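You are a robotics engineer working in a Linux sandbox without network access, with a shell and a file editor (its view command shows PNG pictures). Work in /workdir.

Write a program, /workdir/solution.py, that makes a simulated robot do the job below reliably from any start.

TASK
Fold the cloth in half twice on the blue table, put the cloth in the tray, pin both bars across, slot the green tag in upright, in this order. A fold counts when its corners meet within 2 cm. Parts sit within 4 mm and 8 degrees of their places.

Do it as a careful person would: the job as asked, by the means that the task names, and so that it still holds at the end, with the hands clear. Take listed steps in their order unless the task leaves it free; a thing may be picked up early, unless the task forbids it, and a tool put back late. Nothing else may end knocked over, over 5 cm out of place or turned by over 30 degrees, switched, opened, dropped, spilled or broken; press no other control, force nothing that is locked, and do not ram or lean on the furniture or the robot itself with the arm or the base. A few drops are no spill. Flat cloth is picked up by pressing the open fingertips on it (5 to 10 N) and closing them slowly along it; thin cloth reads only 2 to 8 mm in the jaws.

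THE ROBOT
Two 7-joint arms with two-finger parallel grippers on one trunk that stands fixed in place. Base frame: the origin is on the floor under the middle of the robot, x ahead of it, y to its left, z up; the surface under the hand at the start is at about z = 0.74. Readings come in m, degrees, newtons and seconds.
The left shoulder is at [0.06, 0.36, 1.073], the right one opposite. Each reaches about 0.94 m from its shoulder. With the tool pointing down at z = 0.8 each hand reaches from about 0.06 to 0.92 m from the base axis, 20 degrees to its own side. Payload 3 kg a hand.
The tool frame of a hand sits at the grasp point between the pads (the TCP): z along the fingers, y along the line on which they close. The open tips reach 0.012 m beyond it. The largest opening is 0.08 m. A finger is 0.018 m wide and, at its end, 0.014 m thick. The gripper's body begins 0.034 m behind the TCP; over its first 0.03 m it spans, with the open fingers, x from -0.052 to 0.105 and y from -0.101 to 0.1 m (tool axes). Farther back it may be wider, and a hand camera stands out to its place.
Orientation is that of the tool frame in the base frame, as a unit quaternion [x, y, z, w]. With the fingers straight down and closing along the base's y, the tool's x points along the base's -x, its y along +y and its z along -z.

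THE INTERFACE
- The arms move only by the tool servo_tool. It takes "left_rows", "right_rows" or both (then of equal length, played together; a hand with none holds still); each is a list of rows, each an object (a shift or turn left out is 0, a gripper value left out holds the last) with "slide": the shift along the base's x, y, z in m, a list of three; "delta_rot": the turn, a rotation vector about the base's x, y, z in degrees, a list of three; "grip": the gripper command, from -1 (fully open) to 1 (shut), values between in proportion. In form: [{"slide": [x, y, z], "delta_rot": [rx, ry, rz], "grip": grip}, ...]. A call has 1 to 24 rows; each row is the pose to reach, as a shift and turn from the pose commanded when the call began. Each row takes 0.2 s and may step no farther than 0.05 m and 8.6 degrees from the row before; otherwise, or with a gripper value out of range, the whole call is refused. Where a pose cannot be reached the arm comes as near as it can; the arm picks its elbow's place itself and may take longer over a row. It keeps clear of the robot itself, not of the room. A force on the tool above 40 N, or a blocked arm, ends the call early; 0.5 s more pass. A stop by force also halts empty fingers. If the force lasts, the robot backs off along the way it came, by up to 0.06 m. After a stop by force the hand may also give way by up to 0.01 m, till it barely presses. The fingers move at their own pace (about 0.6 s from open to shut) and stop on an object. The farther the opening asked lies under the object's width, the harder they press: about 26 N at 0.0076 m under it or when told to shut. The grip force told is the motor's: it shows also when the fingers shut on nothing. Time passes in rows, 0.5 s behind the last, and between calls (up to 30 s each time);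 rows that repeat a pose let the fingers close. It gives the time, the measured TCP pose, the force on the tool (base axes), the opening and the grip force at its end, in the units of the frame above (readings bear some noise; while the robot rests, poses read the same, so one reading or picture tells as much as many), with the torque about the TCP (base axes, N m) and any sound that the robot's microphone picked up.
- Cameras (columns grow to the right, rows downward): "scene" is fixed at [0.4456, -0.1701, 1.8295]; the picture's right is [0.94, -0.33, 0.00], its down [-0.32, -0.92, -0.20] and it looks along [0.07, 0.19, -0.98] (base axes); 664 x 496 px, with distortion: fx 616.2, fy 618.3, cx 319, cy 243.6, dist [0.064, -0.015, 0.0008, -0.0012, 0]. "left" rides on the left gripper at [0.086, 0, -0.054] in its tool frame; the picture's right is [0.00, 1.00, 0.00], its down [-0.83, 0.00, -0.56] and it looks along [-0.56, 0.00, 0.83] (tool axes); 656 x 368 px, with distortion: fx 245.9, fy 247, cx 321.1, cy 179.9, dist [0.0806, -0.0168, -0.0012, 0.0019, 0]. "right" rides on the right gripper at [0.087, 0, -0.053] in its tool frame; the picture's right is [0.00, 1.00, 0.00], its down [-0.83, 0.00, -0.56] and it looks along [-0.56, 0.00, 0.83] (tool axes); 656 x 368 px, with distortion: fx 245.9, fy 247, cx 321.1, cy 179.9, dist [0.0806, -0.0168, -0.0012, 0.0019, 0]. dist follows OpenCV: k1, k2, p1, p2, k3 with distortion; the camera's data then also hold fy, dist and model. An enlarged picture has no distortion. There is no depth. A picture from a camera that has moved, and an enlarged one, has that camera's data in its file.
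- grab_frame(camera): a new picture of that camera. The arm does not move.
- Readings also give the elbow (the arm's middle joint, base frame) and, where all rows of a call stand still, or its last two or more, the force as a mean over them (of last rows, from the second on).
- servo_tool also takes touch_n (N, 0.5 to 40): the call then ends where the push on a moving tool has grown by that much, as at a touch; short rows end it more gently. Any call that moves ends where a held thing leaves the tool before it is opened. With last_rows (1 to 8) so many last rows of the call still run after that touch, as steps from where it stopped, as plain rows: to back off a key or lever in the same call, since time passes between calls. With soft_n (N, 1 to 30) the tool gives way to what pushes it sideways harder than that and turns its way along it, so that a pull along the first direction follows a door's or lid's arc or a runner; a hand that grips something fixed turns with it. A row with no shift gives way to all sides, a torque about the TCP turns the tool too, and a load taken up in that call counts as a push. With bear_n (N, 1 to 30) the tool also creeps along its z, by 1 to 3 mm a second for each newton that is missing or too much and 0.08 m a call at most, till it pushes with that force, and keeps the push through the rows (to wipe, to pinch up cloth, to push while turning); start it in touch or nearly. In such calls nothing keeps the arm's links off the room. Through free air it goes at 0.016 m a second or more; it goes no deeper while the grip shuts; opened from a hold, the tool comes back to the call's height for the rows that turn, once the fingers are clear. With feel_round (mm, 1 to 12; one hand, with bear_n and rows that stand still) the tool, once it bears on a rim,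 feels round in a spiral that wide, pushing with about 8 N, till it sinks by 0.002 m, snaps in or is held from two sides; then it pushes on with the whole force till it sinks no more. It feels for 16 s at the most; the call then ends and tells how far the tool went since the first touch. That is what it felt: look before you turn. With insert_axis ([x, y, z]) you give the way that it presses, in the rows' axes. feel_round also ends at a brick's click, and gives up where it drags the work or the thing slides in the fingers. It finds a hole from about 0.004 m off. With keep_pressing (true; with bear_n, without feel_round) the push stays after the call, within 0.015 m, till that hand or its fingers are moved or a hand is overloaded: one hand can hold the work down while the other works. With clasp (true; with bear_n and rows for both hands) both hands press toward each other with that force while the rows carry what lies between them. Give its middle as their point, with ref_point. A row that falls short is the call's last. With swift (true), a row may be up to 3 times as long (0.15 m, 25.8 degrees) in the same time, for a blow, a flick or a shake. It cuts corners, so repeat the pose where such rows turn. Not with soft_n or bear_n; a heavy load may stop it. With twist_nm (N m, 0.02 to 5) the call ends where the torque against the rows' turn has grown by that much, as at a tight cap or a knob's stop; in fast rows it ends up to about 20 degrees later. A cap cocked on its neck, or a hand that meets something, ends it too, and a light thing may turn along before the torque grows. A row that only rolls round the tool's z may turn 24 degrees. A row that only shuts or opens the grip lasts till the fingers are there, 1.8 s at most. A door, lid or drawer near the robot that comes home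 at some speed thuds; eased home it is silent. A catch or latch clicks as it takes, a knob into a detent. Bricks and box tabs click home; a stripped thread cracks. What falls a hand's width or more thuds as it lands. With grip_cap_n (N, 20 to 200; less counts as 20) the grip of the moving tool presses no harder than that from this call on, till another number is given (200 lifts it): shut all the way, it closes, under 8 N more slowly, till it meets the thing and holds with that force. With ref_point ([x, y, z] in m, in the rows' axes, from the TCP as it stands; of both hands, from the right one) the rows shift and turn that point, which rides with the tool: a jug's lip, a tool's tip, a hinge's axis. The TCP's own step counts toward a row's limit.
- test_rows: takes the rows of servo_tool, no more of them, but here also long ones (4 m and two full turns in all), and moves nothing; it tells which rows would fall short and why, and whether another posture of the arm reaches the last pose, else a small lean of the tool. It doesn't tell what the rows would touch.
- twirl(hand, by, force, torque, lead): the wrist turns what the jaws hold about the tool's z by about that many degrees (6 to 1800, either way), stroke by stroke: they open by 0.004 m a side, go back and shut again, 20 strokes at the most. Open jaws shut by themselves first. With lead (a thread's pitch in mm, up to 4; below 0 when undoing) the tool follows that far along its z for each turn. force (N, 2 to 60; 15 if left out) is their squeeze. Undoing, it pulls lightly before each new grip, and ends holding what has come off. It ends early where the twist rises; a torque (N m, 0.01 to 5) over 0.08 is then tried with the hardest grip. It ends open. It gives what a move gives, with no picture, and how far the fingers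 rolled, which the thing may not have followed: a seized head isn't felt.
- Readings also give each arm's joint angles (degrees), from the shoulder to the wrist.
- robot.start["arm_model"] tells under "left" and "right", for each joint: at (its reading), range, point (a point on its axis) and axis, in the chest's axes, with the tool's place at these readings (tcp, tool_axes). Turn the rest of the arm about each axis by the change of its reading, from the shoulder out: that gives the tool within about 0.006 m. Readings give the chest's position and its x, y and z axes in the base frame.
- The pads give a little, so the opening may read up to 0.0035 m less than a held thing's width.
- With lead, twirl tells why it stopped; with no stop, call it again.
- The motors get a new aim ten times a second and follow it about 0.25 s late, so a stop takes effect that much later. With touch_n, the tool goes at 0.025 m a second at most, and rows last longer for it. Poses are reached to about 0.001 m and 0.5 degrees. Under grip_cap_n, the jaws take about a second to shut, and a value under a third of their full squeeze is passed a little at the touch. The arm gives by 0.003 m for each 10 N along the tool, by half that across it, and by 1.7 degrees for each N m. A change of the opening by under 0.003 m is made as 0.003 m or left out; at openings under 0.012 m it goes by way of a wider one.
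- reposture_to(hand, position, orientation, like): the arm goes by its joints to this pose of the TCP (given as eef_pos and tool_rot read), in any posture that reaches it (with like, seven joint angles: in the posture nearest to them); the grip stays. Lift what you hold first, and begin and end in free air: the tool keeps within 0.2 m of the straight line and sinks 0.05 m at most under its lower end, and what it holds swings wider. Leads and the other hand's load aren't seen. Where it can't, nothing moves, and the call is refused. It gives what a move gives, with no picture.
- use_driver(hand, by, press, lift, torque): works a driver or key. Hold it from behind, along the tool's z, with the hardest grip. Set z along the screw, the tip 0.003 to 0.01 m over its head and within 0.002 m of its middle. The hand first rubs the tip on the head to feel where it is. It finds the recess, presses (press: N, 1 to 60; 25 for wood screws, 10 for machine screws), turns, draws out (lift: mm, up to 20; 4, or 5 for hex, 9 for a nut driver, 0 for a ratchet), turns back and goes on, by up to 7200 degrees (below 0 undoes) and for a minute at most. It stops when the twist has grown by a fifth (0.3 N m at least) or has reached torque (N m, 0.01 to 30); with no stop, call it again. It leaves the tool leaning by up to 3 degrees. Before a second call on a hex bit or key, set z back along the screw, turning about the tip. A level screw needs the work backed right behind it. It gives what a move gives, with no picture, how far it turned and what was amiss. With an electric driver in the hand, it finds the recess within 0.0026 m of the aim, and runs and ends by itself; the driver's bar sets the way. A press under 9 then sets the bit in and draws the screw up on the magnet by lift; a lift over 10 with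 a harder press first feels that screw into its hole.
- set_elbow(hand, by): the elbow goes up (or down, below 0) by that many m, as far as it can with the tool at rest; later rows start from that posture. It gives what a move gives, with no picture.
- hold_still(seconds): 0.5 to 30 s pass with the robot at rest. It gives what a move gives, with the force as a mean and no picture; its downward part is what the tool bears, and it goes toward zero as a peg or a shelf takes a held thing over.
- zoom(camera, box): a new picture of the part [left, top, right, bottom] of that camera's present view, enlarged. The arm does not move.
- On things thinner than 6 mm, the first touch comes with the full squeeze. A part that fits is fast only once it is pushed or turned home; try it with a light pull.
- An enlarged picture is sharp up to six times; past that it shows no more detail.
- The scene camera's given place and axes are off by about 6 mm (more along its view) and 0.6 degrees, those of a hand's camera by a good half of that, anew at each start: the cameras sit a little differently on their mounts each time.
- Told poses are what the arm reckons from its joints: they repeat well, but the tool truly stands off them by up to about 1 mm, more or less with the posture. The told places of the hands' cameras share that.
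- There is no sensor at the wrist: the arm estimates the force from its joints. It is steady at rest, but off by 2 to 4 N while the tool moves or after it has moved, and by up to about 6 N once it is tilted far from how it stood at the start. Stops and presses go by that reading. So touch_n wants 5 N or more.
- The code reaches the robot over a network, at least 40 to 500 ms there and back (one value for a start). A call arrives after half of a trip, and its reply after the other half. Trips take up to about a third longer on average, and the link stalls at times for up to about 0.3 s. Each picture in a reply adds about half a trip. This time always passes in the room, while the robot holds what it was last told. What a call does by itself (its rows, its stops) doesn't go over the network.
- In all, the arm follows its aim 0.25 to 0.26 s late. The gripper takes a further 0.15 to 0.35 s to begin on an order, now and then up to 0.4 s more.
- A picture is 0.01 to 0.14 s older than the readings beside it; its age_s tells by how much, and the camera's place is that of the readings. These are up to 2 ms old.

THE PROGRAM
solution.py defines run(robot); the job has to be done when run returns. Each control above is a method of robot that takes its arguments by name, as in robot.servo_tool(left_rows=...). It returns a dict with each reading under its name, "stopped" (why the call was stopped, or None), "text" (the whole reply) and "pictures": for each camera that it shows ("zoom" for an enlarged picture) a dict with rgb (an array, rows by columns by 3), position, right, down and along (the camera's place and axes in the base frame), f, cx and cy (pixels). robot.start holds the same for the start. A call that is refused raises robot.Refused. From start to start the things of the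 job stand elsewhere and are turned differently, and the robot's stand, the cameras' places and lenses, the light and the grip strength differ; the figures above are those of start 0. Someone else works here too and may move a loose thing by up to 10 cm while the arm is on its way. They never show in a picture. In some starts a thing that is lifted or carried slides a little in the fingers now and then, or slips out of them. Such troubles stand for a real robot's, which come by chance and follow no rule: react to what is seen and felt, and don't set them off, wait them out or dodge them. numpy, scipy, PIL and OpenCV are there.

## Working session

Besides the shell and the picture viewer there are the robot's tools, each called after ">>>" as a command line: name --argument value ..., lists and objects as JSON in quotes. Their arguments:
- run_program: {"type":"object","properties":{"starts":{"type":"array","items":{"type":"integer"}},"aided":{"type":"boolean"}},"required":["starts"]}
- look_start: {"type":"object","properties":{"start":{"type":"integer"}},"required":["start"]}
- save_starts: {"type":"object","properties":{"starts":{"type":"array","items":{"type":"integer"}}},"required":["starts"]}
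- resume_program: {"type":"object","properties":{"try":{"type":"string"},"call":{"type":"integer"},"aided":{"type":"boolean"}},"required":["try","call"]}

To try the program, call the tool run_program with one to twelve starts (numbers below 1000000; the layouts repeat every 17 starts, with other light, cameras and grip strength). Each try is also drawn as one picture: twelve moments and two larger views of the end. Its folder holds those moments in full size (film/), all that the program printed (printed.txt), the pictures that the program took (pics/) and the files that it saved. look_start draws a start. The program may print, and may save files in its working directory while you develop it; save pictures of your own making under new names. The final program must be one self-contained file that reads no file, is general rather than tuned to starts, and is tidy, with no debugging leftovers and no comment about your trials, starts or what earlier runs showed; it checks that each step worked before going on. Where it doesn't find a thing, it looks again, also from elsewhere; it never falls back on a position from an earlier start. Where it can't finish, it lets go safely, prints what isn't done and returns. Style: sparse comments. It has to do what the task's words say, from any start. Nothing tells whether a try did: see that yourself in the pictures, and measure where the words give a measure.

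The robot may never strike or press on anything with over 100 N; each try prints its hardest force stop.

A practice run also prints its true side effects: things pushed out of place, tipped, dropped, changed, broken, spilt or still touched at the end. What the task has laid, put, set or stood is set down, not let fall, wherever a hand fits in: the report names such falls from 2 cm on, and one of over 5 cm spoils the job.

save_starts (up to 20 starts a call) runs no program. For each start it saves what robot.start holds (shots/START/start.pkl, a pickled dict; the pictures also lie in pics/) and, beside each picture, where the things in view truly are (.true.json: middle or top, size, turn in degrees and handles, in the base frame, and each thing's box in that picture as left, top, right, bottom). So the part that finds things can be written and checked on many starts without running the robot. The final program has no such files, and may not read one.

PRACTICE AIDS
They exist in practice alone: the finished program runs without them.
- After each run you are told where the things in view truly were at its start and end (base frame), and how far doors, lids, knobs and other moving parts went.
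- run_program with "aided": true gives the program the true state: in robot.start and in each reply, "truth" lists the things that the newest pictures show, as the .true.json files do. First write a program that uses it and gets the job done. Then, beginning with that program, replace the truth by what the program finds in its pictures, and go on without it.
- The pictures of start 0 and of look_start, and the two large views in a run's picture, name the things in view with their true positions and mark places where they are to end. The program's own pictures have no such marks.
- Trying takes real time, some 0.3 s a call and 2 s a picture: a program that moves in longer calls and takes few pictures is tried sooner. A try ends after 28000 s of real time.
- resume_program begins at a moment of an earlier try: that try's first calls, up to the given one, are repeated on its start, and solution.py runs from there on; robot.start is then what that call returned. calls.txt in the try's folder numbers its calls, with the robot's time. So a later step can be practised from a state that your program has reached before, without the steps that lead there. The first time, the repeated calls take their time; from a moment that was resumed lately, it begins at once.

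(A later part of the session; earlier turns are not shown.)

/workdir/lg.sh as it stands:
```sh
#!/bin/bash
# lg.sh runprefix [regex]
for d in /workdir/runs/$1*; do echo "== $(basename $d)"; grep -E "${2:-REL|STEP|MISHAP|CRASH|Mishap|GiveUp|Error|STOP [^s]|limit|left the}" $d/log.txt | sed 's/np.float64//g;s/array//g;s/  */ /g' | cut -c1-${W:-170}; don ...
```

>>> run_program --starts '[138,139,140,141,142,143,144,145,146,147]'

```text
start 138: the program ran to its end; ended at 818 s after 473 calls; force stops 1, the hardest at 40 N; side effects: none; picture: runs/123_start138/film.png
truly, at the start (base frame, m): cloth middle [0.58, -0.229, 0.741], its own corners [[0.445, -0.042, 0.741], [0.446, -0.402, 0.742], [0.706, -0.411, 0.741], [0.705, -0.051, 0.741]], 100% lying open; blue table top [0.699, 0.215, 0.74], turned -90.0 degrees; tray top [0.595, 0.115, 0.744], turned -90.0 degrees; keeper bar middle [0.741, -0.248, 0.748], turned -88.0 degrees; keeper bar middle [0.829, -0.295, 0.748], turned 100.0 degrees; green tag middle [0.755, -0.07, 0.78], turned -90.0 degrees; tray middle [0.589, 0.115, 0.767], turned -90.0 degrees; binding roll middle [0.51, 0.315, 0.756], turned 90.0 degrees; swatch pad middle [0.65, 0.315, 0.752], turned -180.0 degrees; brown mailer right inner wall middle [0.57, 0.414, 0.741], turned to 0.0 degrees (shut 90.0, open 0.0)
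truly, at the end (base frame, m): cloth middle [0.603, 0.11, 0.748], its own corners [[0.513, 0.177, 0.748], [0.52, 0.174, 0.746], [0.527, 0.177, 0.745], [0.514, 0.16, 0.75]], 27% lying open; blue table top [0.699, 0.215, 0.74], turned -90.0 degrees; tray top [0.595, 0.115, 0.744], turned -90.0 degrees; keeper bar middle [0.544, 0.115, 0.783], turned -90.0 degrees; keeper bar middle [0.878, -0.514, 0.748], turned 100.0 degrees; green tag middle [0.755, -0.07, 0.78], turned -90.0 degrees; brown mailer right front ear middle [0.478, 0.482, 0.741], turned to -0.0 degrees (shut 90.0, open 0.0); brown mailer front wall middle [0.477, 0.61, 0.741], turned to 0.0 degrees (shut 90.0, open 0.0); brown mailer right outer wall middle [0.57, 0.478, 0.741], turned to 0.0 degrees (shut 90.0, open 0.0); brown mailer right wall top middle [0.57, 0.445, 0.741], turned to 0.0 degrees (shut 90.0, open 0.0); brown mailer right inner wall middle [0.57, 0.414, 0.741], turned to 0.0 degrees (shut 90.0, open 0.0); brown mailer middle [0.57, 0.61, 0.741], turned -90.0 degrees; binding roll middle [0.51, 0.315, 0.756], turned 90.0 degrees; brown mailer left front ear middle [0.478, 0.739, 0.741], turned to -0.0 degrees (shut 90.0, open 0.0); brown mailer right back ear middle [0.662, 0.482, 0.741], turned to 0.0 degrees (shut 90.0, open 0.0); brown mailer back wall middle [0.663, 0.61, 0.741], turned to -0.0 degrees (shut 90.0, open 0.0)
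truly, parts that move: brown mailer right inner wall turns from 90 (shut) to 0 (open) degrees: 0 at the start, 0 to 0 on the way, 0 at the end; brown mailer right front ear turns from 90 (shut) to 0 (open) degrees: -0 at the start, -0 to -0 on the way, -0 at the end; brown mailer front wall turns from 90 (shut) to 0 (open) degrees: 0 at the start, 0 to 0 on the way, 0 at the end; brown mailer right outer wall turns from 90 (shut) to 0 (open) degrees: 0 at the start, 0 to 0 on the way, 0 at the end; brown mailer right wall top turns from 90 (shut) to 0 (open) degrees: 0 at the start, 0 to 0 on the way, 0 at the end; brown mailer left front ear turns from 90 (shut) to 0 (open) degrees: -0 at the start, -0 to -0 on the way, -0 at the end; brown mailer right back ear turns from 90 (shut) to 0 (open) degrees: 0 at the start, 0 to 0 on the way, 0 at the end; brown mailer back wall turns from 90 (shut) to 0 (open) degrees: -0 at the start, -0 to -0 on the way, -0 at the end
Not done: pin both bars, slot the green tag (out of reach).

start 139: the program ran to its end; ended at 460 s after 254 calls; force stops 0; side effects: none; picture: runs/123_start139/film.png
truly, at the start (base frame, m): cloth middle [0.554, -0.097, 0.741], its own corners [[0.432, 0.098, 0.741], [0.408, -0.261, 0.742], [0.667, -0.287, 0.741], [0.691, 0.072, 0.741]], 100% lying open; blue table top [0.699, 0.365, 0.74], turned -90.0 degrees; tray top [0.595, 0.265, 0.744], turned -90.0 degrees; keeper bar middle [0.845, -0.051, 0.748], turned 90.0 degrees; keeper bar middle [0.786, -0.096, 0.748], turned -88.0 degrees; green tag middle [0.755, 0.08, 0.78], turned -90.0 degrees; tray middle [0.589, 0.265, 0.767], turned -90.0 degrees; binding roll middle [0.51, 0.465, 0.756], turned 90.0 degrees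; swatch pad middle [0.65, 0.465, 0.752], turned -180.0 degrees; label roll middle [0.948, -0.23, 0.76], turned 90.0 degrees; label roll middle [0.94, -0.155, 0.76], turned 90.0 degrees; red tag middle [0.815, 0.08, 0.78], turned -90.0 degrees
truly, at the end (base frame, m): cloth middle [0.603, 0.258, 0.75], its own corners [[0.521, 0.329, 0.747], [0.52, 0.319, 0.746], [0.518, 0.314, 0.745], [0.534, 0.326, 0.75]], 27% lying open; blue table top [0.699, 0.365, 0.74], turned -90.0 degrees; tray top [0.595, 0.265, 0.744], turned -90.0 degrees; keeper bar middle [0.644, 0.264, 0.783], turned 90.0 degrees; keeper bar middle [0.546, 0.265, 0.783], turned -90.0 degrees; green tag middle [0.46, 0.265, 0.779], turned -90.0 degrees; binding roll middle [0.51, 0.465, 0.756], turned 90.0 degrees; brown mailer right front ear middle [0.478, 0.632, 0.741], turned to -0.0 degrees (shut 90.0, open 0.0); blue t-shirt middle [0.514, -0.694, 0.786], its own corners (two of the hem, then the upper outer ends) [[0.612, -0.737, 0.742], [0.58, -0.718, 0.741], [0.611, -0.655, 0.77], [0.609, -0.668, 0.744]], the middle of its top edge [0.455, -0.673, 0.819], 13% lying open; brown mailer right inner wall middle [0.57, 0.563, 0.741], turned to 0.0 degrees (shut 90.0, open 0.0); brown mailer right wall top middle [0.57, 0.595, 0.741], turned to 0.0 degrees (shut 90.0, open 0.0); brown mailer right outer wall middle [0.57, 0.627, 0.741], turned to 0.0 degrees (shut 90.0, open 0.0); swatch pad middle [0.65, 0.465, 0.752], turned -180.0 degrees; brown mailer front wall middle [0.477, 0.76, 0.741], turned to 0.0 degrees (shut 90.0, open 0.0); brown mailer right back ear middle [0.662, 0.632, 0.741], turned to 0.0 degrees (shut 90.0, open 0.0); tray middle [0.589, 0.265, 0.767], turned -90.0 degrees
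truly, parts that move: brown mailer right front ear turns from 90 (shut) to 0 (open) degrees: -0 at the start, -0 to -0 on the way, -0 at the end; brown mailer right inner wall turns from 90 (shut) to 0 (open) degrees: 0 at the start, 0 to 0 on the way, 0 at the end; brown mailer right wall top turns from 90 (shut) to 0 (open) degrees: 0 at the start, 0 to 0 on the way, 0 at the end; brown mailer right outer wall turns from 90 (shut) to 0 (open) degrees: 0 at the start, 0 to 0 on the way, 0 at the end; brown mailer front wall turns from 90 (shut) to 0 (open) degrees: 0 at the start, 0 to 0 on the way, 0 at the end; brown mailer right back ear turns from 90 (shut) to 0 (open) degrees: 0 at the start, 0 to 0 on the way, 0 at the end
Done.

start 140: the program ran to its end; ended at 454 s after 244 calls; force stops 0; side effects: none; picture: runs/123_start140/film.png
truly, at the start (base frame, m): cloth middle [0.523, -0.036, 0.741], its own corners [[0.398, 0.158, 0.741], [0.38, -0.202, 0.742], [0.639, -0.224, 0.741], [0.657, 0.135, 0.741]], 100% lying open; blue table top [0.649, 0.415, 0.74], turned -90.0 degrees; tray top [0.545, 0.315, 0.744], turned -90.0 degrees; keeper bar middle [0.705, -0.045, 0.748], turned -92.0 degrees; keeper bar middle [0.76, -0.064, 0.748], turned -92.0 degrees; green tag middle [0.705, 0.13, 0.78], turned -90.0 degrees; tray middle [0.539, 0.315, 0.767], turned -90.0 degrees; binding roll middle [0.46, 0.515, 0.756], turned 90.0 degrees; swatch pad middle [0.6, 0.515, 0.752], turned -180.0 degrees; red tag middle [0.765, 0.13, 0.78], turned -90.0 degrees; leaflet middle [0.843, 0.425, 0.873], turned -90.0 degrees; brown mailer right inner wall middle [0.52, 0.614, 0.741], turned to 0.0 degrees (shut 90.0, open 0.0); brown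 mailer right wall top middle [0.52, 0.645, 0.741], turned to 0.0 degrees (shut 90.0, open 0.0); brown mailer right outer wall middle [0.52, 0.678, 0.741], turned to 0.0 degrees (shut 90.0, open 0.0)
truly, at the end (base frame, m): cloth middle [0.555, 0.296, 0.748], its own corners [[0.466, 0.364, 0.748], [0.469, 0.358, 0.747], [0.477, 0.359, 0.745], [0.474, 0.354, 0.75]], 28% lying open; blue table top [0.649, 0.415, 0.74], turned -90.0 degrees; tray top [0.545, 0.315, 0.744], turned -90.0 degrees; keeper bar middle [0.495, 0.316, 0.783], turned -90.0 degrees; keeper bar middle [0.595, 0.316, 0.783], turned -90.0 degrees; green tag middle [0.41, 0.314, 0.779], turned -90.0 degrees; binding roll middle [0.46, 0.515, 0.756], turned 90.0 degrees; blue t-shirt middle [0.464, -0.644, 0.786], its own corners (two of the hem, then the upper outer ends) [[0.562, -0.686, 0.742], [0.53, -0.668, 0.741], [0.561, -0.604, 0.77], [0.56, -0.618, 0.744]], the middle of its top edge [0.405, -0.623, 0.819], 13% lying open; brown mailer right inner wall middle [0.52, 0.614, 0.741], turned to 0.0 degrees (shut 90.0, open 0.0); swatch pad middle [0.6, 0.515, 0.752], turned -180.0 degrees; brown mailer right wall top middle [0.52, 0.645, 0.741], turned to 0.0 degrees (shut 90.0, open 0.0); brown mailer right front ear middle [0.428, 0.682, 0.741], turned to -0.0 degrees (shut 90.0, open 0.0); brown mailer right outer wall middle [0.52, 0.678, 0.741], turned to 0.0 degrees (shut 90.0, open 0.0); tray middle [0.539, 0.315, 0.767], turned -90.0 degrees; brown mailer right back ear middle [0.611, 0.682, 0.741], turned to 0.0 degrees (shut 90.0, open 0.0); brown mailer front wall middle [0.427, 0.81, 0.741], turned to 0.0 degrees (shut 90.0, open 0.0)
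truly, parts that move: brown mailer right inner wall turns from 90 (shut) to 0 (open) degrees: 0 at the start, 0 to 0 on the way, 0 at the end; brown mailer right wall top turns from 90 (shut) to 0 (open) degrees: 0 at the start, 0 to 0 on the way, 0 at the end; brown mailer right outer wall turns from 90 (shut) to 0 (open) degrees: 0 at the start, 0 to 0 on the way, 0 at the end; brown mailer right front ear turns from 90 (shut) to 0 (open) degrees: -0 at the start, -0 to -0 on the way, -0 at the end; brown mailer right back ear turns from 90 (shut) to 0 (open) degrees: 0 at the start, 0 to 0 on the way, 0 at the end; brown mailer front wall turns from 90 (shut) to 0 (open) degrees: 0 at the start, 0 to 0 on the way, 0 at the end
Done.

start 141: the program ran to its end; ended at 245 s after 112 calls; force stops 0; side effects: none; picture: runs/123_start141/film.png
truly, at the start (base frame, m): cloth middle [0.53, -0.029, 0.741], its own corners [[0.395, 0.158, 0.741], [0.396, -0.202, 0.742], [0.656, -0.211, 0.741], [0.655, 0.149, 0.741]], 100% lying open; blue table top [0.649, 0.415, 0.74], turned -90.0 degrees; tray top [0.545, 0.315, 0.744], turned -90.0 degrees; keeper bar middle [0.704, -0.103, 0.748], turned -91.0 degrees; keeper bar middle [0.796, -0.103, 0.748], turned 71.0 degrees; green tag middle [0.705, 0.13, 0.78], turned -90.0 degrees; tray middle [0.539, 0.315, 0.767], turned -90.0 degrees; label roll middle [0.89, -0.105, 0.76], turned 90.0 degrees; label roll middle [0.898, -0.18, 0.76], turned 90.0 degrees; binding roll middle [0.46, 0.515, 0.756], turned 90.0 degrees; label roll middle [0.898, -0.03, 0.76], turned 90.0 degrees; red tag middle [0.765, 0.13, 0.78], turned -90.0 degrees; swatch pad middle [0.6, 0.515, 0.752], turned -180.0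 degrees; label roll middle [0.89, 0.045, 0.76], turned 90.0 degrees
truly, at the end (base frame, m): cloth middle [0.585, -0.029, 0.743], its own corners [[0.637, 0.158, 0.741], [0.636, -0.202, 0.741], [0.637, -0.209, 0.742], [0.637, 0.144, 0.743]], 53% lying open; blue table top [0.649, 0.415, 0.74], turned -90.0 degrees; tray top [0.545, 0.315, 0.744], turned -90.0 degrees; keeper bar middle [0.402, -0.015, 0.748], turned -180.0 degrees; keeper bar middle [0.796, -0.103, 0.748], turned 71.0 degrees; green tag middle [0.705, 0.13, 0.78], turned -90.0 degrees; binding roll middle [0.46, 0.515, 0.756], turned 90.0 degrees; blue t-shirt middle [0.464, -0.644, 0.786], its own corners (two of the hem, then the upper outer ends) [[0.562, -0.686, 0.742], [0.53, -0.668, 0.741], [0.561, -0.604, 0.77], [0.56, -0.618, 0.744]], the middle of its top edge [0.405, -0.623, 0.819], 13% lying open; brown mailer right inner wall middle [0.52, 0.614, 0.741], turned to 0.0 degrees (shut 90.0, open 0.0); swatch pad middle [0.6, 0.515, 0.752], turned -180.0 degrees; brown mailer right wall top middle [0.52, 0.645, 0.741], turned to 0.0 degrees (shut 90.0, open 0.0); brown mailer right front ear middle [0.428, 0.682, 0.741], turned to -0.0 degrees (shut 90.0, open 0.0); brown mailer right outer wall middle [0.52, 0.678, 0.741], turned to 0.0 degrees (shut 90.0, open 0.0); tray middle [0.539, 0.315, 0.767], turned -90.0 degrees; brown mailer right back ear middle [0.611, 0.682, 0.741], turned to 0.0 degrees (shut 90.0, open 0.0); brown mailer middle [0.52, 0.81, 0.741], turned -90.0 degrees
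truly, parts that move: brown mailer right inner wall turns from 90 (shut) to 0 (open) degrees: 0 at the start, 0 to 0 on the way, 0 at the end; brown mailer right wall top turns from 90 (shut) to 0 (open) degrees: 0 at the start, 0 to 0 on the way, 0 at the end; brown mailer right front ear turns from 90 (shut) to 0 (open) degrees: -0 at the start, -0 to -0 on the way, -0 at the end; brown mailer right outer wall turns from 90 (shut) to 0 (open) degrees: 0 at the start, 0 to 0 on the way, 0 at the end; brown mailer right back ear turns from 90 (shut) to 0 (open) degrees: 0 at the start, 0 to 0 on the way, 0 at the end; brown mailer front wall turns from 90 (shut) to 0 (open) degrees: 0 at the start, 0 to 0 on the way, 0 at the end
Not done: fold the cloth twice, put it in the tray, pin both bars, slot the green tag (the cloth does not lie as it should).

start 142: the program ran to its end; ended at 164 s after 92 calls; force stops 0; side effects: none; picture: runs/123_start142/film.png
truly, at the start (base frame, m): cloth middle [0.506, -0.116, 0.741], its own corners [[0.37, 0.07, 0.741], [0.373, -0.29, 0.742], [0.633, -0.297, 0.741], [0.63, 0.062, 0.741]], 100% lying open; blue table top [0.649, 0.315, 0.74], turned -90.0 degrees; tray top [0.545, 0.215, 0.744], turned -90.0 degrees; keeper bar middle [0.694, -0.161, 0.748], turned -91.0 degrees; keeper bar middle [0.815, -0.198, 0.748], turned -94.0 degrees; green tag middle [0.705, 0.03, 0.78], turned -90.0 degrees; blue t-shirt middle [0.464, -0.744, 0.786], its own corners (two of the hem, then the upper outer ends) [[0.562, -0.786, 0.742], [0.53, -0.768, 0.741], [0.561, -0.704, 0.77], [0.56, -0.718, 0.744]], the middle of its top edge [0.405, -0.723, 0.819], 13% lying open; tray middle [0.539, 0.215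, 0.767], turned -90.0 degrees; binding roll middle [0.46, 0.415, 0.756], turned 90.0 degrees; swatch pad middle [0.6, 0.415, 0.752], turned -180.0 degrees; red tag middle [0.765, 0.03, 0.78], turned -90.0 degrees; leaflet middle [0.843, 0.325, 0.873], turned -90.0 degrees
truly, at the end (base frame, m): cloth middle [0.58, -0.131, 0.742], its own corners [[0.634, 0.052, 0.741], [0.637, -0.308, 0.741], [0.641, -0.307, 0.742], [0.636, 0.051, 0.742]], 52% lying open; blue table top [0.649, 0.315, 0.74], turned -90.0 degrees; tray top [0.545, 0.215, 0.744], turned -90.0 degrees; keeper bar middle [0.401, -0.114, 0.764], turned -180.0 degrees; keeper bar middle [0.4, -0.115, 0.748], turned -180.0 degrees; green tag middle [0.705, 0.03, 0.78], turned -90.0 degrees; binding roll middle [0.46, 0.415, 0.756], turned 90.0 degrees; brown mailer right front ear middle [0.428, 0.582, 0.741], turned to -0.0 degrees (shut 90.0, open 0.0); brown mailer right inner wall middle [0.52, 0.514, 0.741], turned to 0.0 degrees (shut 90.0, open 0.0); brown mailer right wall top middle [0.52, 0.545, 0.741], turned to 0.0 degrees (shut 90.0, open 0.0); brown mailer right outer wall middle [0.52, 0.578, 0.741], turned to 0.0 degrees (shut 90.0, open 0.0); swatch pad middle [0.6, 0.415, 0.752], turned -180.0 degrees; blue t-shirt middle [0.464, -0.744, 0.786], its own corners (two of the hem, then the upper outer ends) [[0.562, -0.786, 0.742], [0.53, -0.768, 0.741], [0.561, -0.704, 0.77], [0.56, -0.718, 0.744]], the middle of its top edge [0.405, -0.723, 0.819], 13% lying open; brown mailer front wall middle [0.427, 0.71, 0.741], turned to 0.0 degrees (shut 90.0, open 0.0); brown mailer right back ear middle [0.612, 0.582, 0.741], turned to 0.0 degrees (shut 90.0, open 0.0); brown mailer middle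 [0.52, 0.71, 0.741], turned -90.0 degrees
truly, parts that move: brown mailer right front ear turns from 90 (shut) to 0 (open) degrees: -0 at the start, -0 to -0 on the way, -0 at the end; brown mailer right inner wall turns from 90 (shut) to 0 (open) degrees: 0 at the start, 0 to 0 on the way, 0 at the end; brown mailer right wall top turns from 90 (shut) to 0 (open) degrees: 0 at the start, 0 to 0 on the way, 0 at the end; brown mailer right outer wall turns from 90 (shut) to 0 (open) degrees: 0 at the start, 0 to 0 on the way, 0 at the end; brown mailer right back ear turns from 90 (shut) to 0 (open) degrees: 0 at the start, 0 to 0 on the way, 0 at the end; brown mailer back wall turns from 90 (shut) to 0 (open) degrees: -0 at the start, -0 to -0 on the way, -0 at the end; brown mailer front wall turns from 90 (shut) to 0 (open) degrees: 0 at the start, 0 to 0 on the way, 0 at the end
Not done: fold the cloth twice, put it in the tray, pin both bars, slot the green tag (a bar is not to be seen).

start 143: the program ran to its end; ended at 482 s after 270 calls; force stops 0; side effects: none; picture: runs/123_start143/film.png
truly, at the start (base frame, m): cloth middle [0.512, -0.065, 0.741], its own corners [[0.366, 0.113, 0.741], [0.389, -0.246, 0.742], [0.649, -0.238, 0.741], [0.626, 0.12, 0.741]], 100% lying open; blue table top [0.649, 0.365, 0.74], turned -90.0 degrees; tray top [0.545, 0.265, 0.744], turned -90.0 degrees; keeper bar middle [0.821, -0.1, 0.748], turned -89.0 degrees; keeper bar middle [0.696, -0.148, 0.748], turned -88.0 degrees; green tag middle [0.705, 0.08, 0.78], turned -90.0 degrees; tray middle [0.539, 0.265, 0.767], turned -90.0 degrees; binding roll middle [0.46, 0.465, 0.756], turned 90.0 degrees; red tag middle [0.765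, 0.08, 0.78], turned -90.0 degrees; swatch pad middle [0.6, 0.465, 0.752], turned -180.0 degrees
truly, at the end (base frame, m): cloth middle [0.543, 0.248, 0.75], its own corners [[0.456, 0.318, 0.747], [0.461, 0.31, 0.746], [0.46, 0.305, 0.745], [0.471, 0.313, 0.75]], 26% lying open; blue table top [0.649, 0.365, 0.74], turned -90.0 degrees; tray top [0.545, 0.265, 0.744], turned -90.0 degrees; keeper bar middle [0.595, 0.266, 0.783], turned -90.0 degrees; keeper bar middle [0.495, 0.264, 0.783], turned -90.0 degrees; green tag middle [0.409, 0.264, 0.779], turned -89.0 degrees; binding roll middle [0.46, 0.465, 0.756], turned 90.0 degrees; brown mailer right inner wall middle [0.52, 0.564, 0.741], turned to 0.0 degrees (shut 90.0, open 0.0); blue t-shirt middle [0.464, -0.694, 0.786], its own corners (two of the hem, then the upper outer ends) [[0.562, -0.736, 0.742], [0.53, -0.718, 0.741], [0.561, -0.654, 0.77], [0.56, -0.668, 0.744]], the middle of its top edge [0.405, -0.673, 0.819], 13% lying open; brown mailer right front ear middle [0.428, 0.632, 0.741], turned to -0.0 degrees (shut 90.0, open 0.0); brown mailer right wall top middle [0.52, 0.595, 0.741], turned to 0.0 degrees (shut 90.0, open 0.0); brown mailer right outer wall middle [0.52, 0.628, 0.741], turned to 0.0 degrees (shut 90.0, open 0.0); swatch pad middle [0.6, 0.465, 0.752], turned -180.0 degrees; brown mailer right back ear middle [0.612, 0.632, 0.741], turned to 0.0 degrees (shut 90.0, open 0.0); brown mailer front wall middle [0.427, 0.76, 0.741], turned to 0.0 degrees (shut 90.0, open 0.0); tray middle [0.539, 0.265, 0.767], turned -90.0 degrees
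truly, parts that move: brown mailer right inner wall turns from 90 (shut) to 0 (open) degrees: 0 at the start, 0 to 0 on the way, 0 at the end; brown mailer right front ear turns from 90 (shut) to 0 (open) degrees: -0 at the start, -0 to -0 on the way, -0 at the end; brown mailer right wall top turns from 90 (shut) to 0 (open) degrees: 0 at the start, 0 to 0 on the way, 0 at the end; brown mailer right outer wall turns from 90 (shut) to 0 (open) degrees: 0 at the start, 0 to 0 on the way, 0 at the end; brown mailer right back ear turns from 90 (shut) to 0 (open) degrees: 0 at the start, 0 to 0 on the way, 0 at the end; brown mailer front wall turns from 90 (shut) to 0 (open) degrees: 0 at the start, 0 to 0 on the way, 0 at the end; brown mailer right lid wing turns from 90 (shut) to 0 (open) degrees: 0 at the start, 0 to 0 on the way, 0 at the end
Done.

start 144: the program ran to its end; ended at 479 s after 260 calls; force stops 0; side effects: none; picture: runs/123_start144/film.png
truly, at the start (base frame, m): cloth middle [0.508, -0.187, 0.741], its own corners [[0.381, 0.005, 0.741], [0.367, -0.355, 0.742], [0.626, -0.373, 0.741], [0.64, -0.014, 0.741]], 100% lying open; blue table top [0.649, 0.265, 0.74], turned -90.0 degrees; tray top [0.545, 0.165, 0.744], turned -90.0 degrees; keeper bar middle [0.807, -0.222, 0.748], turned -88.0 degrees; keeper bar middle [0.74, -0.225, 0.748], turned -100.0 degrees; green tag middle [0.705, -0.02, 0.78], turned -90.0 degrees; tray middle [0.539, 0.165, 0.767], turned -90.0 degrees; red tag middle [0.765, -0.02, 0.78], turned -90.0 degrees; leaflet middle [0.843, 0.275, 0.873], turned -90.0 degrees; swatch pad middle [0.6, 0.365, 0.752], turned -180.0 degrees; binding roll middle [0.46, 0.365, 0.756], turned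 90.0 degrees; label roll middle [0.89, -0.105, 0.76], turned 90.0 degrees; brown mailer right inner wall middle [0.52, 0.464, 0.741], turned to 0.0 degrees (shut 90.0, open 0.0)
truly, at the end (base frame, m): cloth middle [0.56, 0.158, 0.749], its own corners [[0.474, 0.225, 0.747], [0.473, 0.219, 0.746], [0.476, 0.22, 0.745], [0.483, 0.219, 0.75]], 26% lying open; blue table top [0.649, 0.265, 0.74], turned -90.0 degrees; tray top [0.545, 0.165, 0.744], turned -90.0 degrees; keeper bar middle [0.596, 0.164, 0.783], turned -90.0 degrees; keeper bar middle [0.496, 0.165, 0.783], turned -90.0 degrees; green tag middle [0.41, 0.165, 0.779], turned -90.0 degrees; brown mailer right front ear middle [0.428, 0.532, 0.741], turned to -0.0 degrees (shut 90.0, open 0.0); brown mailer right wall top middle [0.52, 0.495, 0.741], turned to 0.0 degrees (shut 90.0, open 0.0); brown mailer right outer wall middle [0.52, 0.528, 0.741], turned to 0.0 degrees (shut 90.0, open 0.0); brown mailer right inner wall middle [0.52, 0.464, 0.741], turned to 0.0 degrees (shut 90.0, open 0.0); binding roll middle [0.46, 0.365, 0.756], turned 90.0 degrees; brown mailer middle [0.52, 0.66, 0.741], turned -90.0 degrees; brown mailer right back ear middle [0.612, 0.532, 0.741], turned to 0.0 degrees (shut 90.0, open 0.0); swatch pad middle [0.6, 0.365, 0.752], turned -180.0 degrees; brown mailer back wall middle [0.613, 0.66, 0.741], turned to -0.0 degrees (shut 90.0, open 0.0); blue t-shirt middle [0.464, -0.794, 0.786], its own corners (two of the hem, then the upper outer ends) [[0.562, -0.836, 0.742], [0.53, -0.818, 0.741], [0.561, -0.754, 0.77], [0.56, -0.768, 0.744]], the middle of its top edge [0.405, -0.773, 0.819], 13% lying open
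truly, parts that move: brown mailer right inner wall turns from 90 (shut) to 0 (open) degrees: 0 at the start, 0 to 0 on the way, 0 at the end; brown mailer right front ear turns from 90 (shut) to 0 (open) degrees: -0 at the start, -0 to -0 on the way, -0 at the end; brown mailer right wall top turns from 90 (shut) to 0 (open) degrees: 0 at the start, 0 to 0 on the way, 0 at the end; brown mailer right outer wall turns from 90 (shut) to 0 (open) degrees: 0 at the start, 0 to 0 on the way, 0 at the end; brown mailer right back ear turns from 90 (shut) to 0 (open) degrees: 0 at the start, 0 to 0 on the way, 0 at the end; brown mailer right lid wing turns from 90 (shut) to 0 (open) degrees: 0 at the start, 0 to 0 on the way, 0 at the end; brown mailer back wall turns from 90 (shut) to 0 (open) degrees: -0 at the start, -0 to -0 on the way, -0 at the end; brown mailer front wall turns from 90 (shut) to 0 (open) degrees: 0 at the start, 0 to 0 on the way, 0 at the end
Done.

start 145: the program ran to its end; ended at 443 s after 238 calls; force stops 0; side effects: none; picture: runs/123_start145/film.png
truly, at the start (base frame, m): cloth middle [0.566, -0.136, 0.741], its own corners [[0.44, 0.057, 0.741], [0.424, -0.303, 0.742], [0.683, -0.323, 0.741], [0.699, 0.036, 0.741]], 100% lying open; blue table top [0.699, 0.315, 0.74], turned -90.0 degrees; tray top [0.595, 0.215, 0.744], turned -90.0 degrees; keeper bar middle [0.76, -0.18, 0.748], turned -87.0 degrees; keeper bar middle [0.876, -0.097, 0.748], turned -90.0 degrees; green tag middle [0.755, 0.03, 0.78], turned -90.0 degrees; tray middle [0.589, 0.215, 0.767], turned -90.0 degrees; binding roll middle [0.51, 0.415, 0.756], turned 90.0 degrees; swatch pad middle [0.65, 0.415, 0.752], turned -180.0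 degrees; leaflet middle [0.893, 0.325, 0.873], turned -90.0 degrees; brown mailer right inner wall middle [0.57, 0.513, 0.741], turned to 0.0 degrees (shut 90.0, open 0.0); brown mailer right wall top middle [0.57, 0.545, 0.741], turned to 0.0 degrees (shut 90.0, open 0.0); red tag middle [0.815, 0.03, 0.78], turned -90.0 degrees
truly, at the end (base frame, m): cloth middle [0.596, 0.205, 0.749], its own corners [[0.509, 0.276, 0.746], [0.511, 0.263, 0.746], [0.51, 0.256, 0.745], [0.525, 0.273, 0.749]], 27% lying open; blue table top [0.699, 0.315, 0.74], turned -90.0 degrees; tray top [0.595, 0.215, 0.744], turned -90.0 degrees; keeper bar middle [0.546, 0.215, 0.783], turned -90.0 degrees; keeper bar middle [0.645, 0.214, 0.783], turned -90.0 degrees; green tag middle [0.459, 0.214, 0.779], turned -90.0 degrees; binding roll middle [0.51, 0.415, 0.756], turned 90.0 degrees; brown mailer right front ear middle [0.478, 0.582, 0.741], turned to -0.0 degrees (shut 90.0, open 0.0); brown mailer right inner wall middle [0.57, 0.513, 0.741], turned to 0.0 degrees (shut 90.0, open 0.0); brown mailer right wall top middle [0.57, 0.545, 0.741], turned to 0.0 degrees (shut 90.0, open 0.0); brown mailer right outer wall middle [0.57, 0.577, 0.741], turned to 0.0 degrees (shut 90.0, open 0.0); blue t-shirt middle [0.514, -0.744, 0.786], its own corners (two of the hem, then the upper outer ends) [[0.612, -0.787, 0.742], [0.58, -0.768, 0.741], [0.611, -0.705, 0.77], [0.609, -0.718, 0.744]], the middle of its top edge [0.455, -0.723, 0.819], 13% lying open; swatch pad middle [0.65, 0.415, 0.752], turned -180.0 degrees; brown mailer right back ear middle [0.662, 0.582, 0.741], turned to 0.0 degrees (shut 90.0, open 0.0); brown mailer middle [0.57, 0.71, 0.741], turned -90.0 degrees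; brown mailer back wall middle [0.663, 0.71, 0.741], turned to -0.0 degrees (shut 90.0, open 0.0)
truly, parts that move: brown mailer right inner wall turns from 90 (shut) to 0 (open) degrees: 0 at the start, 0 to 0 on the way, 0 at the end; brown mailer right wall top turns from 90 (shut) to 0 (open) degrees: 0 at the start, 0 to 0 on the way, 0 at the end; brown mailer right front ear turns from 90 (shut) to 0 (open) degrees: -0 at the start, -0 to -0 on the way, -0 at the end; brown mailer right outer wall turns from 90 (shut) to 0 (open) degrees: 0 at the start, 0 to 0 on the way, 0 at the end; brown mailer front wall turns from 90 (shut) to 0 (open) degrees: 0 at the start, 0 to 0 on the way, 0 at the end; brown mailer right back ear turns from 90 (shut) to 0 (open) degrees: 0 at the start, 0 to 0 on the way, 0 at the end; brown mailer back wall turns from 90 (shut) to 0 (open) degrees: -0 at the start, -0 to -0 on the way, -0 at the end
Done.

start 146: the program ran to its end; ended at 471 s after 252 calls; force stops 1, the hardest at 40 N; side effects: none; picture: runs/123_start146/film.png
truly, at the start (base frame, m): cloth middle [0.568, -0.076, 0.741], its own corners [[0.423, 0.103, 0.741], [0.443, -0.256, 0.742], [0.704, -0.25, 0.741], [0.684, 0.108, 0.741]], 100% lying open; blue table top [0.699, 0.365, 0.74], turned -90.0 degrees; tray top [0.595, 0.265, 0.744], turned -90.0 degrees; keeper bar middle [0.739, -0.153, 0.748], turned -88.0 degrees; keeper bar middle [0.849, -0.006, 0.748], turned -92.0 degrees; green tag middle [0.755, 0.08, 0.78], turned -90.0 degrees; tray middle [0.589, 0.265, 0.767], turned -90.0 degrees; binding roll middle [0.51, 0.465, 0.756], turned 90.0 degrees; swatch pad middle [0.65, 0.465, 0.752], turned -180.0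 degrees; brown mailer right inner wall middle [0.57, 0.564, 0.741], turned to 0.0 degrees (shut 90.0, open 0.0); leaflet middle [0.893, 0.375, 0.873], turned -90.0 degrees; brown mailer right wall top middle [0.57, 0.595, 0.741], turned to 0.0 degrees (shut 90.0, open 0.0)
truly, at the end (base frame, m): cloth middle [0.608, 0.255, 0.748], its own corners [[0.519, 0.32, 0.748], [0.52, 0.317, 0.746], [0.528, 0.319, 0.745], [0.53, 0.315, 0.75]], 27% lying open; blue table top [0.699, 0.365, 0.74], turned -90.0 degrees; tray top [0.595, 0.266, 0.744], turned -90.0 degrees; keeper bar middle [0.545, 0.267, 0.783], turned -90.0 degrees; keeper bar middle [0.646, 0.266, 0.783], turned -90.0 degrees; green tag middle [0.46, 0.266, 0.779], turned -90.0 degrees; binding roll middle [0.51, 0.465, 0.756], turned 90.0 degrees; brown mailer right front ear middle [0.478, 0.632, 0.741], turned to -0.0 degrees (shut 90.0, open 0.0); blue t-shirt middle [0.514, -0.694, 0.786], its own corners (two of the hem, then the upper outer ends) [[0.612, -0.736, 0.742], [0.58, -0.718, 0.741], [0.611, -0.654, 0.77], [0.61, -0.668, 0.744]], the middle of its top edge [0.455, -0.673, 0.819], 13% lying open; brown mailer right inner wall middle [0.57, 0.564, 0.741], turned to 0.0 degrees (shut 90.0, open 0.0); brown mailer right wall top middle [0.57, 0.595, 0.741], turned to 0.0 degrees (shut 90.0, open 0.0); brown mailer right outer wall middle [0.57, 0.628, 0.741], turned to 0.0 degrees (shut 90.0, open 0.0); swatch pad middle [0.65, 0.465, 0.752], turned -180.0 degrees; brown mailer right back ear middle [0.662, 0.632, 0.741], turned to 0.0 degrees (shut 90.0, open 0.0); tray middle [0.589, 0.266, 0.767], turned -90.0 degrees; brown mailer middle [0.57, 0.76, 0.741], turned -90.0 degrees
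truly, parts that move: brown mailer right inner wall turns from 90 (shut) to 0 (open) degrees: 0 at the start, 0 to 0 on the way, 0 at the end; brown mailer right wall top turns from 90 (shut) to 0 (open) degrees: 0 at the start, 0 to 0 on the way, 0 at the end; brown mailer right front ear turns from 90 (shut) to 0 (open) degrees: -0 at the start, -0 to -0 on the way, -0 at the end; brown mailer right outer wall turns from 90 (shut) to 0 (open) degrees: 0 at the start, 0 to 0 on the way, 0 at the end; brown mailer front wall turns from 90 (shut) to 0 (open) degrees: 0 at the start, 0 to 0 on the way, 0 at the end; brown mailer right back ear turns from 90 (shut) to 0 (open) degrees: 0 at the start, 0 to 0 on the way, 0 at the end
Done.

start 147: the program ran to its end; ended at 544 s after 301 calls; force stops 0; side effects: none; picture: runs/123_start147/film.png
truly, at the start (base frame, m): cloth middle [0.546, -0.108, 0.741], its own corners [[0.408, 0.076, 0.741], [0.415, -0.284, 0.742], [0.675, -0.287, 0.741], [0.668, 0.072, 0.741]], 100% lying open; blue table top [0.699, 0.365, 0.74], turned -90.0 degrees; tray top [0.595, 0.265, 0.744], turned -90.0 degrees; keeper bar middle [0.747, -0.086, 0.748], turned -95.0 degrees; keeper bar middle [0.883, -0.171, 0.748], turned 90.0 degrees; green tag middle [0.755, 0.08, 0.78], turned -90.0 degrees; tray middle [0.589, 0.265, 0.767], turned -90.0 degrees; swatch pad middle [0.65, 0.465, 0.752], turned -180.0 degrees; binding roll middle [0.51, 0.465, 0.756], turned 90.0 degrees; leaflet middle [0.893, 0.375, 0.873], turned -90.0 degrees; red tag middle [0.815, 0.08, 0.78], turned -90.0 degrees; brown mailer right inner wall middle [0.57, 0.564, 0.741], turned to 0.0 degrees (shut 90.0, open 0.0); label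 roll middle [0.948, -0.23, 0.76], turned 90.0 degrees; brown mailer right wall top middle [0.57, 0.595, 0.741], turned to 0.0 degrees (shut 90.0, open 0.0); label roll middle [0.94, -0.155, 0.76], turned 90.0 degrees; brown mailer right outer wall middle [0.57, 0.628, 0.741], turned to 0.0 degrees (shut 90.0, open 0.0)
truly, at the end (base frame, m): cloth middle [0.592, 0.246, 0.753], its own corners [[0.513, 0.324, 0.746], [0.513, 0.312, 0.745], [0.52, 0.279, 0.745], [0.533, 0.322, 0.748]], 25% lying open; blue table top [0.699, 0.365, 0.74], turned -90.0 degrees; tray top [0.595, 0.265, 0.744], turned -90.0 degrees; keeper bar middle [0.545, 0.264, 0.783], turned -91.0 degrees; keeper bar middle [0.645, 0.264, 0.783], turned 89.0 degrees; green tag middle [0.46, 0.265, 0.779], turned -90.0 degrees; binding roll middle [0.51, 0.465, 0.756], turned 90.0 degrees; brown mailer right front ear middle [0.478, 0.632, 0.741], turned to -0.0 degrees (shut 90.0, open 0.0); blue t-shirt middle [0.514, -0.694, 0.786], its own corners (two of the hem, then the upper outer ends) [[0.612, -0.736, 0.742], [0.58, -0.718, 0.741], [0.611, -0.654, 0.77], [0.61, -0.668, 0.744]], the middle of its top edge [0.455, -0.673, 0.819], 13% lying open; brown mailer right inner wall middle [0.57, 0.564, 0.741], turned to 0.0 degrees (shut 90.0, open 0.0); brown mailer right wall top middle [0.57, 0.595, 0.741], turned to 0.0 degrees (shut 90.0, open 0.0); brown mailer right outer wall middle [0.57, 0.628, 0.741], turned to 0.0 degrees (shut 90.0, open 0.0); swatch pad middle [0.65, 0.465, 0.752], turned -180.0 degrees; brown mailer right back ear middle [0.662, 0.632, 0.741], turned to 0.0 degrees (shut 90.0, open 0.0); tray middle [0.589, 0.265, 0.767], turned -90.0 degrees; brown mailer middle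 [0.57, 0.76, 0.741], turned -90.0 degrees
truly, parts that move: brown mailer right inner wall turns from 90 (shut) to 0 (open) degrees: 0 at the start, 0 to 0 on the way, 0 at the end; brown mailer right wall top turns from 90 (shut) to 0 (open) degrees: 0 at the start, 0 to 0 on the way, 0 at the end; brown mailer right outer wall turns from 90 (shut) to 0 (open) degrees: 0 at the start, 0 to 0 on the way, 0 at the end; brown mailer right front ear turns from 90 (shut) to 0 (open) degrees: -0 at the start, -0 to -0 on the way, -0 at the end; brown mailer right back ear turns from 90 (shut) to 0 (open) degrees: 0 at the start, 0 to 0 on the way, 0 at the end; brown mailer front wall turns from 90 (shut) to 0 (open) degrees: 0 at the start, 0 to 0 on the way, 0 at the end
Done.
```

```bash
cd /workdir && W=150 ./lg.sh 123 "MISHAP|REL (leg|back|hem|corners|estimate|strip|short)|grip |passed its limit" | sed 's/REL //' | cut -c1-110
```

```text
== 123_start138
 84.0 grip 0.085 [(([ 0.83, -0.29, 0.76]), 99.0)]
 120.0 strip miss [126.7 8.1] yaw 0.2
 154.2 strip miss [ 1.8 -2. ] yaw -0.6
 187.0 MISHAP lift_strip stopped in row 9 (right hand): the held thing left the tool; the commanded pose is no
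 208.4 strip miss [10.7 -2.1] yaw -5.9
 219.5 MISHAP pinch ['left', 'right']
 231.0 MISHAP pinch ['left']
 236.8 MISHAP pinch ['left']
 238.4 MISHAP lift_strip the cloth is not in both hands
 278.2 strip miss [29.7 -8.1] yaw -9.9
 288.2 MISHAP pinch ['left', 'right']
 334.7 strip miss [ 1.3 -5.1] yaw -2.3
 384.8 leg 197.3
 390.6 back 196.2
 396.8 hem [[-8.0, 209.0], [-26.0, 194.0]] side 2
 402.9 short 0
 409.4 corners [[0.0, 0.0], [-18.0, -15.0], [-18.0, 2.0], [-3.0, -19.0]]
 409.4 estimate 25.0
 440.0 leg 208.4
 445.1 back 199.8
 451.2 hem [[-8.0, 194.0], [-8.0, 191.0]] side -10
 457.2 short 0
 463.4 corners [[0.0, 0.0], [0.0, -2.0], [-9.0, 9.0], [-10.0, 7.0]]
 463.4 estimate 14.1
 492.8 leg 196.7
 497.7 back 199.0
 509.5 hem [[-14.0, 185.0], [-14.0, 185.0]] side -17
 516.9 short 0
 521.9 corners [[0.0, 0.0], [0.0, 0.0], [-10.0, -0.0], [-9.0, -18.0]]
 521.9 estimate 20.4
 555.5 leg 196.7
 559.8 back 201.0
 571.5 hem [[-10.0, 191.0], [-10.0, 191.0]] side -13
 577.7 short 0
 583.1 corners [[0.0, 0.0], [0.0, 0.0], [-10.0, -1.0], [-9.0, -19.0]]
 583.1 estimate 21.0
 614.0 leg 194.8
 618.9 back 195.8
 630.5 hem [[-11.0, 190.0], [-11.0, 190.0]] side -9
 636.6 short 2
 641.9 corners [[0.0, 0.0], [0.0, 0.0], [-7.0, 1.0], [-6.0, -17.0]]
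 641.9 estimate 17.8
 647.6 corners [[0.0, 0.0], [0.0, 0.0], [-7.0, 1.0], [-6.0, -17.0]]
 647.6 estimate 17.9
 666.6 grip 0.085 [(([ 0.81, -0.26, 0.76]), 93.0)]
 702.8 grip None []
 713.5 mv r [ 855.7 -434.9 768.7] w19.8 F[-1 0 2] J[ -5 76 -1 41 1 62 -16] STOP stopped in row 8 (right hand):
 713.5 MISHAP <lambda> stopped in row 8 (right hand): the force on the tool passed its limit at 40 N (the read
 720.1 grip None []
 729.2 MISHAP <lambda> out of reach
 737.2 grip None []
 746.2 MISHAP <lambda> out of reach
 753.2 grip None []
 762.2 MISHAP <lambda> out of reach
 769.4 grip None []
 778.1 MISHAP <lambda> out of reach
 784.9 grip None []
 793.5 MISHAP <lambda> out of reach
 801.5 grip None []
 808.2 MISHAP <lambda> out of reach
== 123_start139
 79.4 grip 0.085 [(([ 0.85, -0.05, 0.76]), 90.0)]
 87.9 MISHAP lay_out_rod the bar was missed
 97.3 grip 0.085 [(([ 0.84, -0.05, 0.76]), 90.0)]
 129.7 strip miss [127.6 7.5] yaw 0.3
 168.3 strip miss [2.7 1.1] yaw 0.6
 219.5 leg 193.6
 224.2 back 199.4
 230.7 hem [[2.0, 195.0], [-4.0, 192.0]] side -9
 236.8 short 0
 243.6 corners [[0.0, 0.0], [-6.0, -3.0], [4.0, 2.0], [7.0, -6.0]]
 243.6 estimate 13.9
 270.9 leg 194.3
 277.7 back 192.2
 289.6 hem [[-12.0, 187.0], [-12.0, 187.0]] side -8
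 295.9 short 2
 301.2 corners [[0.0, 0.0], [0.0, 0.0], [2.0, 7.0], [14.0, 2.0]]
 301.2 estimate 14.4
 307.1 corners [[0.0, 0.0], [0.0, 0.0], [2.0, 7.0], [14.0, 2.0]]
 307.1 estimate 14.0
 325.4 grip 0.085 [(([ 0.82, -0.1 , 0.76]), 90.0)]
 364.0 grip None []
 380.0 grip 0.085 []
== 123_start140
 78.6 grip 0.085 [(([ 0.76, -0.06, 0.76]), 90.0)]
 111.9 strip miss [126.2 6.6] yaw -0.2
 145.0 strip miss [ 1.9 -3.1] yaw 0.5
 200.4 leg 197.0
 205.7 back 209.8
 212.7 hem [[10.0, 202.0], [10.0, 202.0]] side -11
 219.0 short 0
 226.1 corners [[0.0, 0.0], [0.0, 0.0], [-0.0, 0.0], [4.0, -12.0]]
 226.1 estimate 12.9
 254.9 leg 196.4
 262.5 back 189.0
 275.1 hem [[-14.0, 178.0], [-14.0, 178.0]] side -14
 282.7 short 0
 289.4 corners [[0.0, 0.0], [0.0, 0.0], [-3.0, 2.0], [5.0, -9.0]]
 289.4 estimate 13.3
 297.2 corners [[0.0, 0.0], [0.0, 0.0], [-3.0, 2.0], [5.0, -9.0]]
 297.2 estimate 13.5
 316.3 grip 0.085 [(([ 0.76, -0.06, 0.76]), 90.0)]
 354.6 grip 0.085 []
 363.1 MISHAP <lambda> the fingers met something above the bar
 371.7 grip 0.085 []
== 123_start141
 66.5 MISHAP fold_lengthwise the cloth is not in both hands
 124.6 grip 0.085 [(([ 0.79, -0.11, 0.76]), 72.0)]
== 123_start142
 77.8 grip 0.085 []
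 109.9 MISHAP lay_out_rod the bar does not lie where it was put
 117.6 grip 0.085 []
== 123_start143
 53.0 MISHAP fold_lengthwise the cloth is not in both hands
 100.1 grip 0.085 [(([ 0.81, -0.1 , 0.76]), 93.0)]
 132.8 strip miss [127.2 9.9] yaw 0.8
 165.9 strip miss [ 2.6 -2.9] yaw 0.8
 215.8 leg 194.2
 222.4 back 200.2
 229.0 hem [[3.0, 194.0], [-3.0, 189.0]] side -12
 235.3 short 0
 242.1 corners [[0.0, 0.0], [-5.0, -5.0], [-0.0, -4.0], [10.0, -12.0]]
 242.1 estimate 16.2
 269.7 leg 194.9
 274.8 back 191.8
 286.8 hem [[-22.0, 181.0], [-22.0, 177.0]] side -16
 293.5 short 0
 298.9 corners [[0.0, 0.0], [0.0, -5.0], [-2.0, 3.0], [12.0, -3.0]]
 298.9 estimate 15.2
 304.8 corners [[0.0, 0.0], [0.0, -5.0], [-3.0, 2.0], [11.0, -3.0]]
 304.8 estimate 15.0
 323.8 grip 0.085 []
 360.5 grip 0.085 []
 368.8 MISHAP <lambda> the fingers met something above the bar
 376.9 grip 0.085 []
== 123_start144
 86.7 grip 0.085 [(([ 0.8 , -0.22, 0.76]), 93.0)]
 94.6 MISHAP lay_out_rod the bar was moved
 103.9 grip 0.085 [(([ 0.8 , -0.22, 0.76]), 93.0)]
 137.3 strip miss [127.9 10.7] yaw -0.2
 173.0 strip miss [ 4.2 -3. ] yaw 0.4
 223.8 leg 194.2
 230.8 back 197.4
 237.2 hem [[4.0, 195.0], [-3.0, 191.0]] side -7
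 243.3 short 0
 250.0 corners [[0.0, 0.0], [-7.0, -3.0], [-4.0, 2.0], [-5.0, 1.0]]
 250.0 estimate 7.7
 277.9 leg 194.9
 284.2 back 191.8
 296.0 hem [[-8.0, 185.0], [-8.0, 185.0]] side -10
 302.3 short 5
 307.8 corners [[0.0, 0.0], [0.0, 0.0], [1.0, 4.0], [10.0, -2.0]]
 307.8 estimate 10.4
 313.8 corners [[0.0, 0.0], [0.0, 0.0], [1.0, 4.0], [9.0, -2.0]]
 313.8 estimate 10.3
 333.3 grip 0.085 []
 370.3 grip 0.085 []
== 123_start145
 77.6 grip 0.085 [(([ 0.87, -0.1 , 0.76]), 93.0)]
 111.2 strip miss [126.8 9.2] yaw 0.2
 145.0 strip miss [3. 4.9] yaw 1.5
 195.3 leg 193.4
 202.6 back 198.2
 209.2 hem [[3.0, 195.0], [-3.0, 192.0]] side -8
 215.4 short 0
 222.2 corners [[0.0, 0.0], [-7.0, -3.0], [-0.0, -2.0], [4.0, 1.0]]
 222.2 estimate 11.1
 249.9 leg 195.1
 254.7 back 189.0
 267.1 hem [[-19.0, 183.0], [-19.0, 183.0]] side -9
 273.7 short 0
 279.3 corners [[0.0, 0.0], [0.0, 0.0], [-3.0, 8.0], [12.0, 4.0]]
 279.3 estimate 15.5
 285.3 corners [[0.0, 0.0], [0.0, 0.0], [-3.0, 8.0], [12.0, 4.0]]
 285.3 estimate 15.7
 304.4 grip 0.085 []
 342.2 grip None []
 359.4 grip 0.085 []
== 123_start146
 77.6 grip 0.085 [(([ 0.84, -0.03, 0.76]), 90.0)]
 110.4 strip miss [127.5 11. ] yaw 0.3
 151.2 strip miss [2. 0.1] yaw 0.4
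 204.9 leg 193.3
 210.2 back 199.4
 219.2 hem [[4.0, 195.0], [-2.0, 191.0]] side -9
 225.6 short 0
 232.6 corners [[0.0, 0.0], [-6.0, -4.0], [0.0, -4.0], [6.0, -10.0]]
 232.6 estimate 13.7
 261.2 leg 194.2
 268.1 back 193.4
 280.4 hem [[-12.0, 184.0], [-11.0, 177.0]] side -16
 287.1 short 2
 292.8 corners [[0.0, 0.0], [1.0, -6.0], [2.0, 1.0], [12.0, -6.0]]
 292.8 estimate 13.2
 298.8 corners [[0.0, 0.0], [1.0, -6.0], [1.0, -0.0], [11.0, -6.0]]
 298.8 estimate 12.6
 317.6 grip 0.085 []
 355.7 grip None []
 365.8 mv r [ 842.2 -162.1 754.4] w20.1 F[0 0 0] J[ 21 69 -10 59 8 40 16] STOP stopped in row 10 (right hand):
 365.8 MISHAP <lambda> stopped in row 10 (right hand): the force on the tool passed its limit at 40 N (the rea
 372.8 grip None []
 388.4 grip 0.085 []
== 123_start147
 74.9 grip 0.085 [(([ 0.87, -0.17, 0.76]), 87.0)]
 107.3 strip miss [128.6 11.5] yaw 0.4
 145.7 strip miss [ 2.2 -2.7] yaw 0.7
 197.2 leg 191.9
 203.2 back 199.0
 209.7 hem [[4.0, 195.0], [-4.0, 192.0]] side -9
 216.1 short 0
 222.9 corners [[0.0, 0.0], [-8.0, -3.0], [-3.0, -3.0], [10.0, -8.0]]
 222.9 estimate 19.5
 248.8 leg 193.1
 256.0 back 189.8
 262.6 hem [[-4.0, 187.0], [-4.0, 187.0]] side -6
 268.9 short 0
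 275.6 corners [[0.0, 0.0], [0.0, 0.0], [10.0, 10.0], [24.0, 4.0]]
 275.6 estimate 24.8
 303.1 leg 194.7
 308.6 back 189.0
 315.1 hem [[-3.0, 185.0], [-3.0, 185.0]] side -7
 321.3 short 0
 328.2 corners [[0.0, 0.0], [0.0, 0.0], [1.0, 9.0], [19.0, 4.0]]
 328.2 estimate 19.8
 356.4 leg 194.6
 362.0 back 183.8
 374.0 hem [[-16.0, 180.0], [-16.0, 180.0]] side -7
 380.6 short 0
 386.8 corners [[0.0, 0.0], [0.0, 0.0], [-3.0, 8.0], [16.0, 4.0]]
 386.8 estimate 18.6
 392.6 corners [[0.0, 0.0], [0.0, 0.0], [-2.0, 8.0], [17.0, 4.0]]
 392.6 estimate 19.1
 411.1 grip 0.085 []
 449.3 grip None []
 464.4 grip 0.085 []
```

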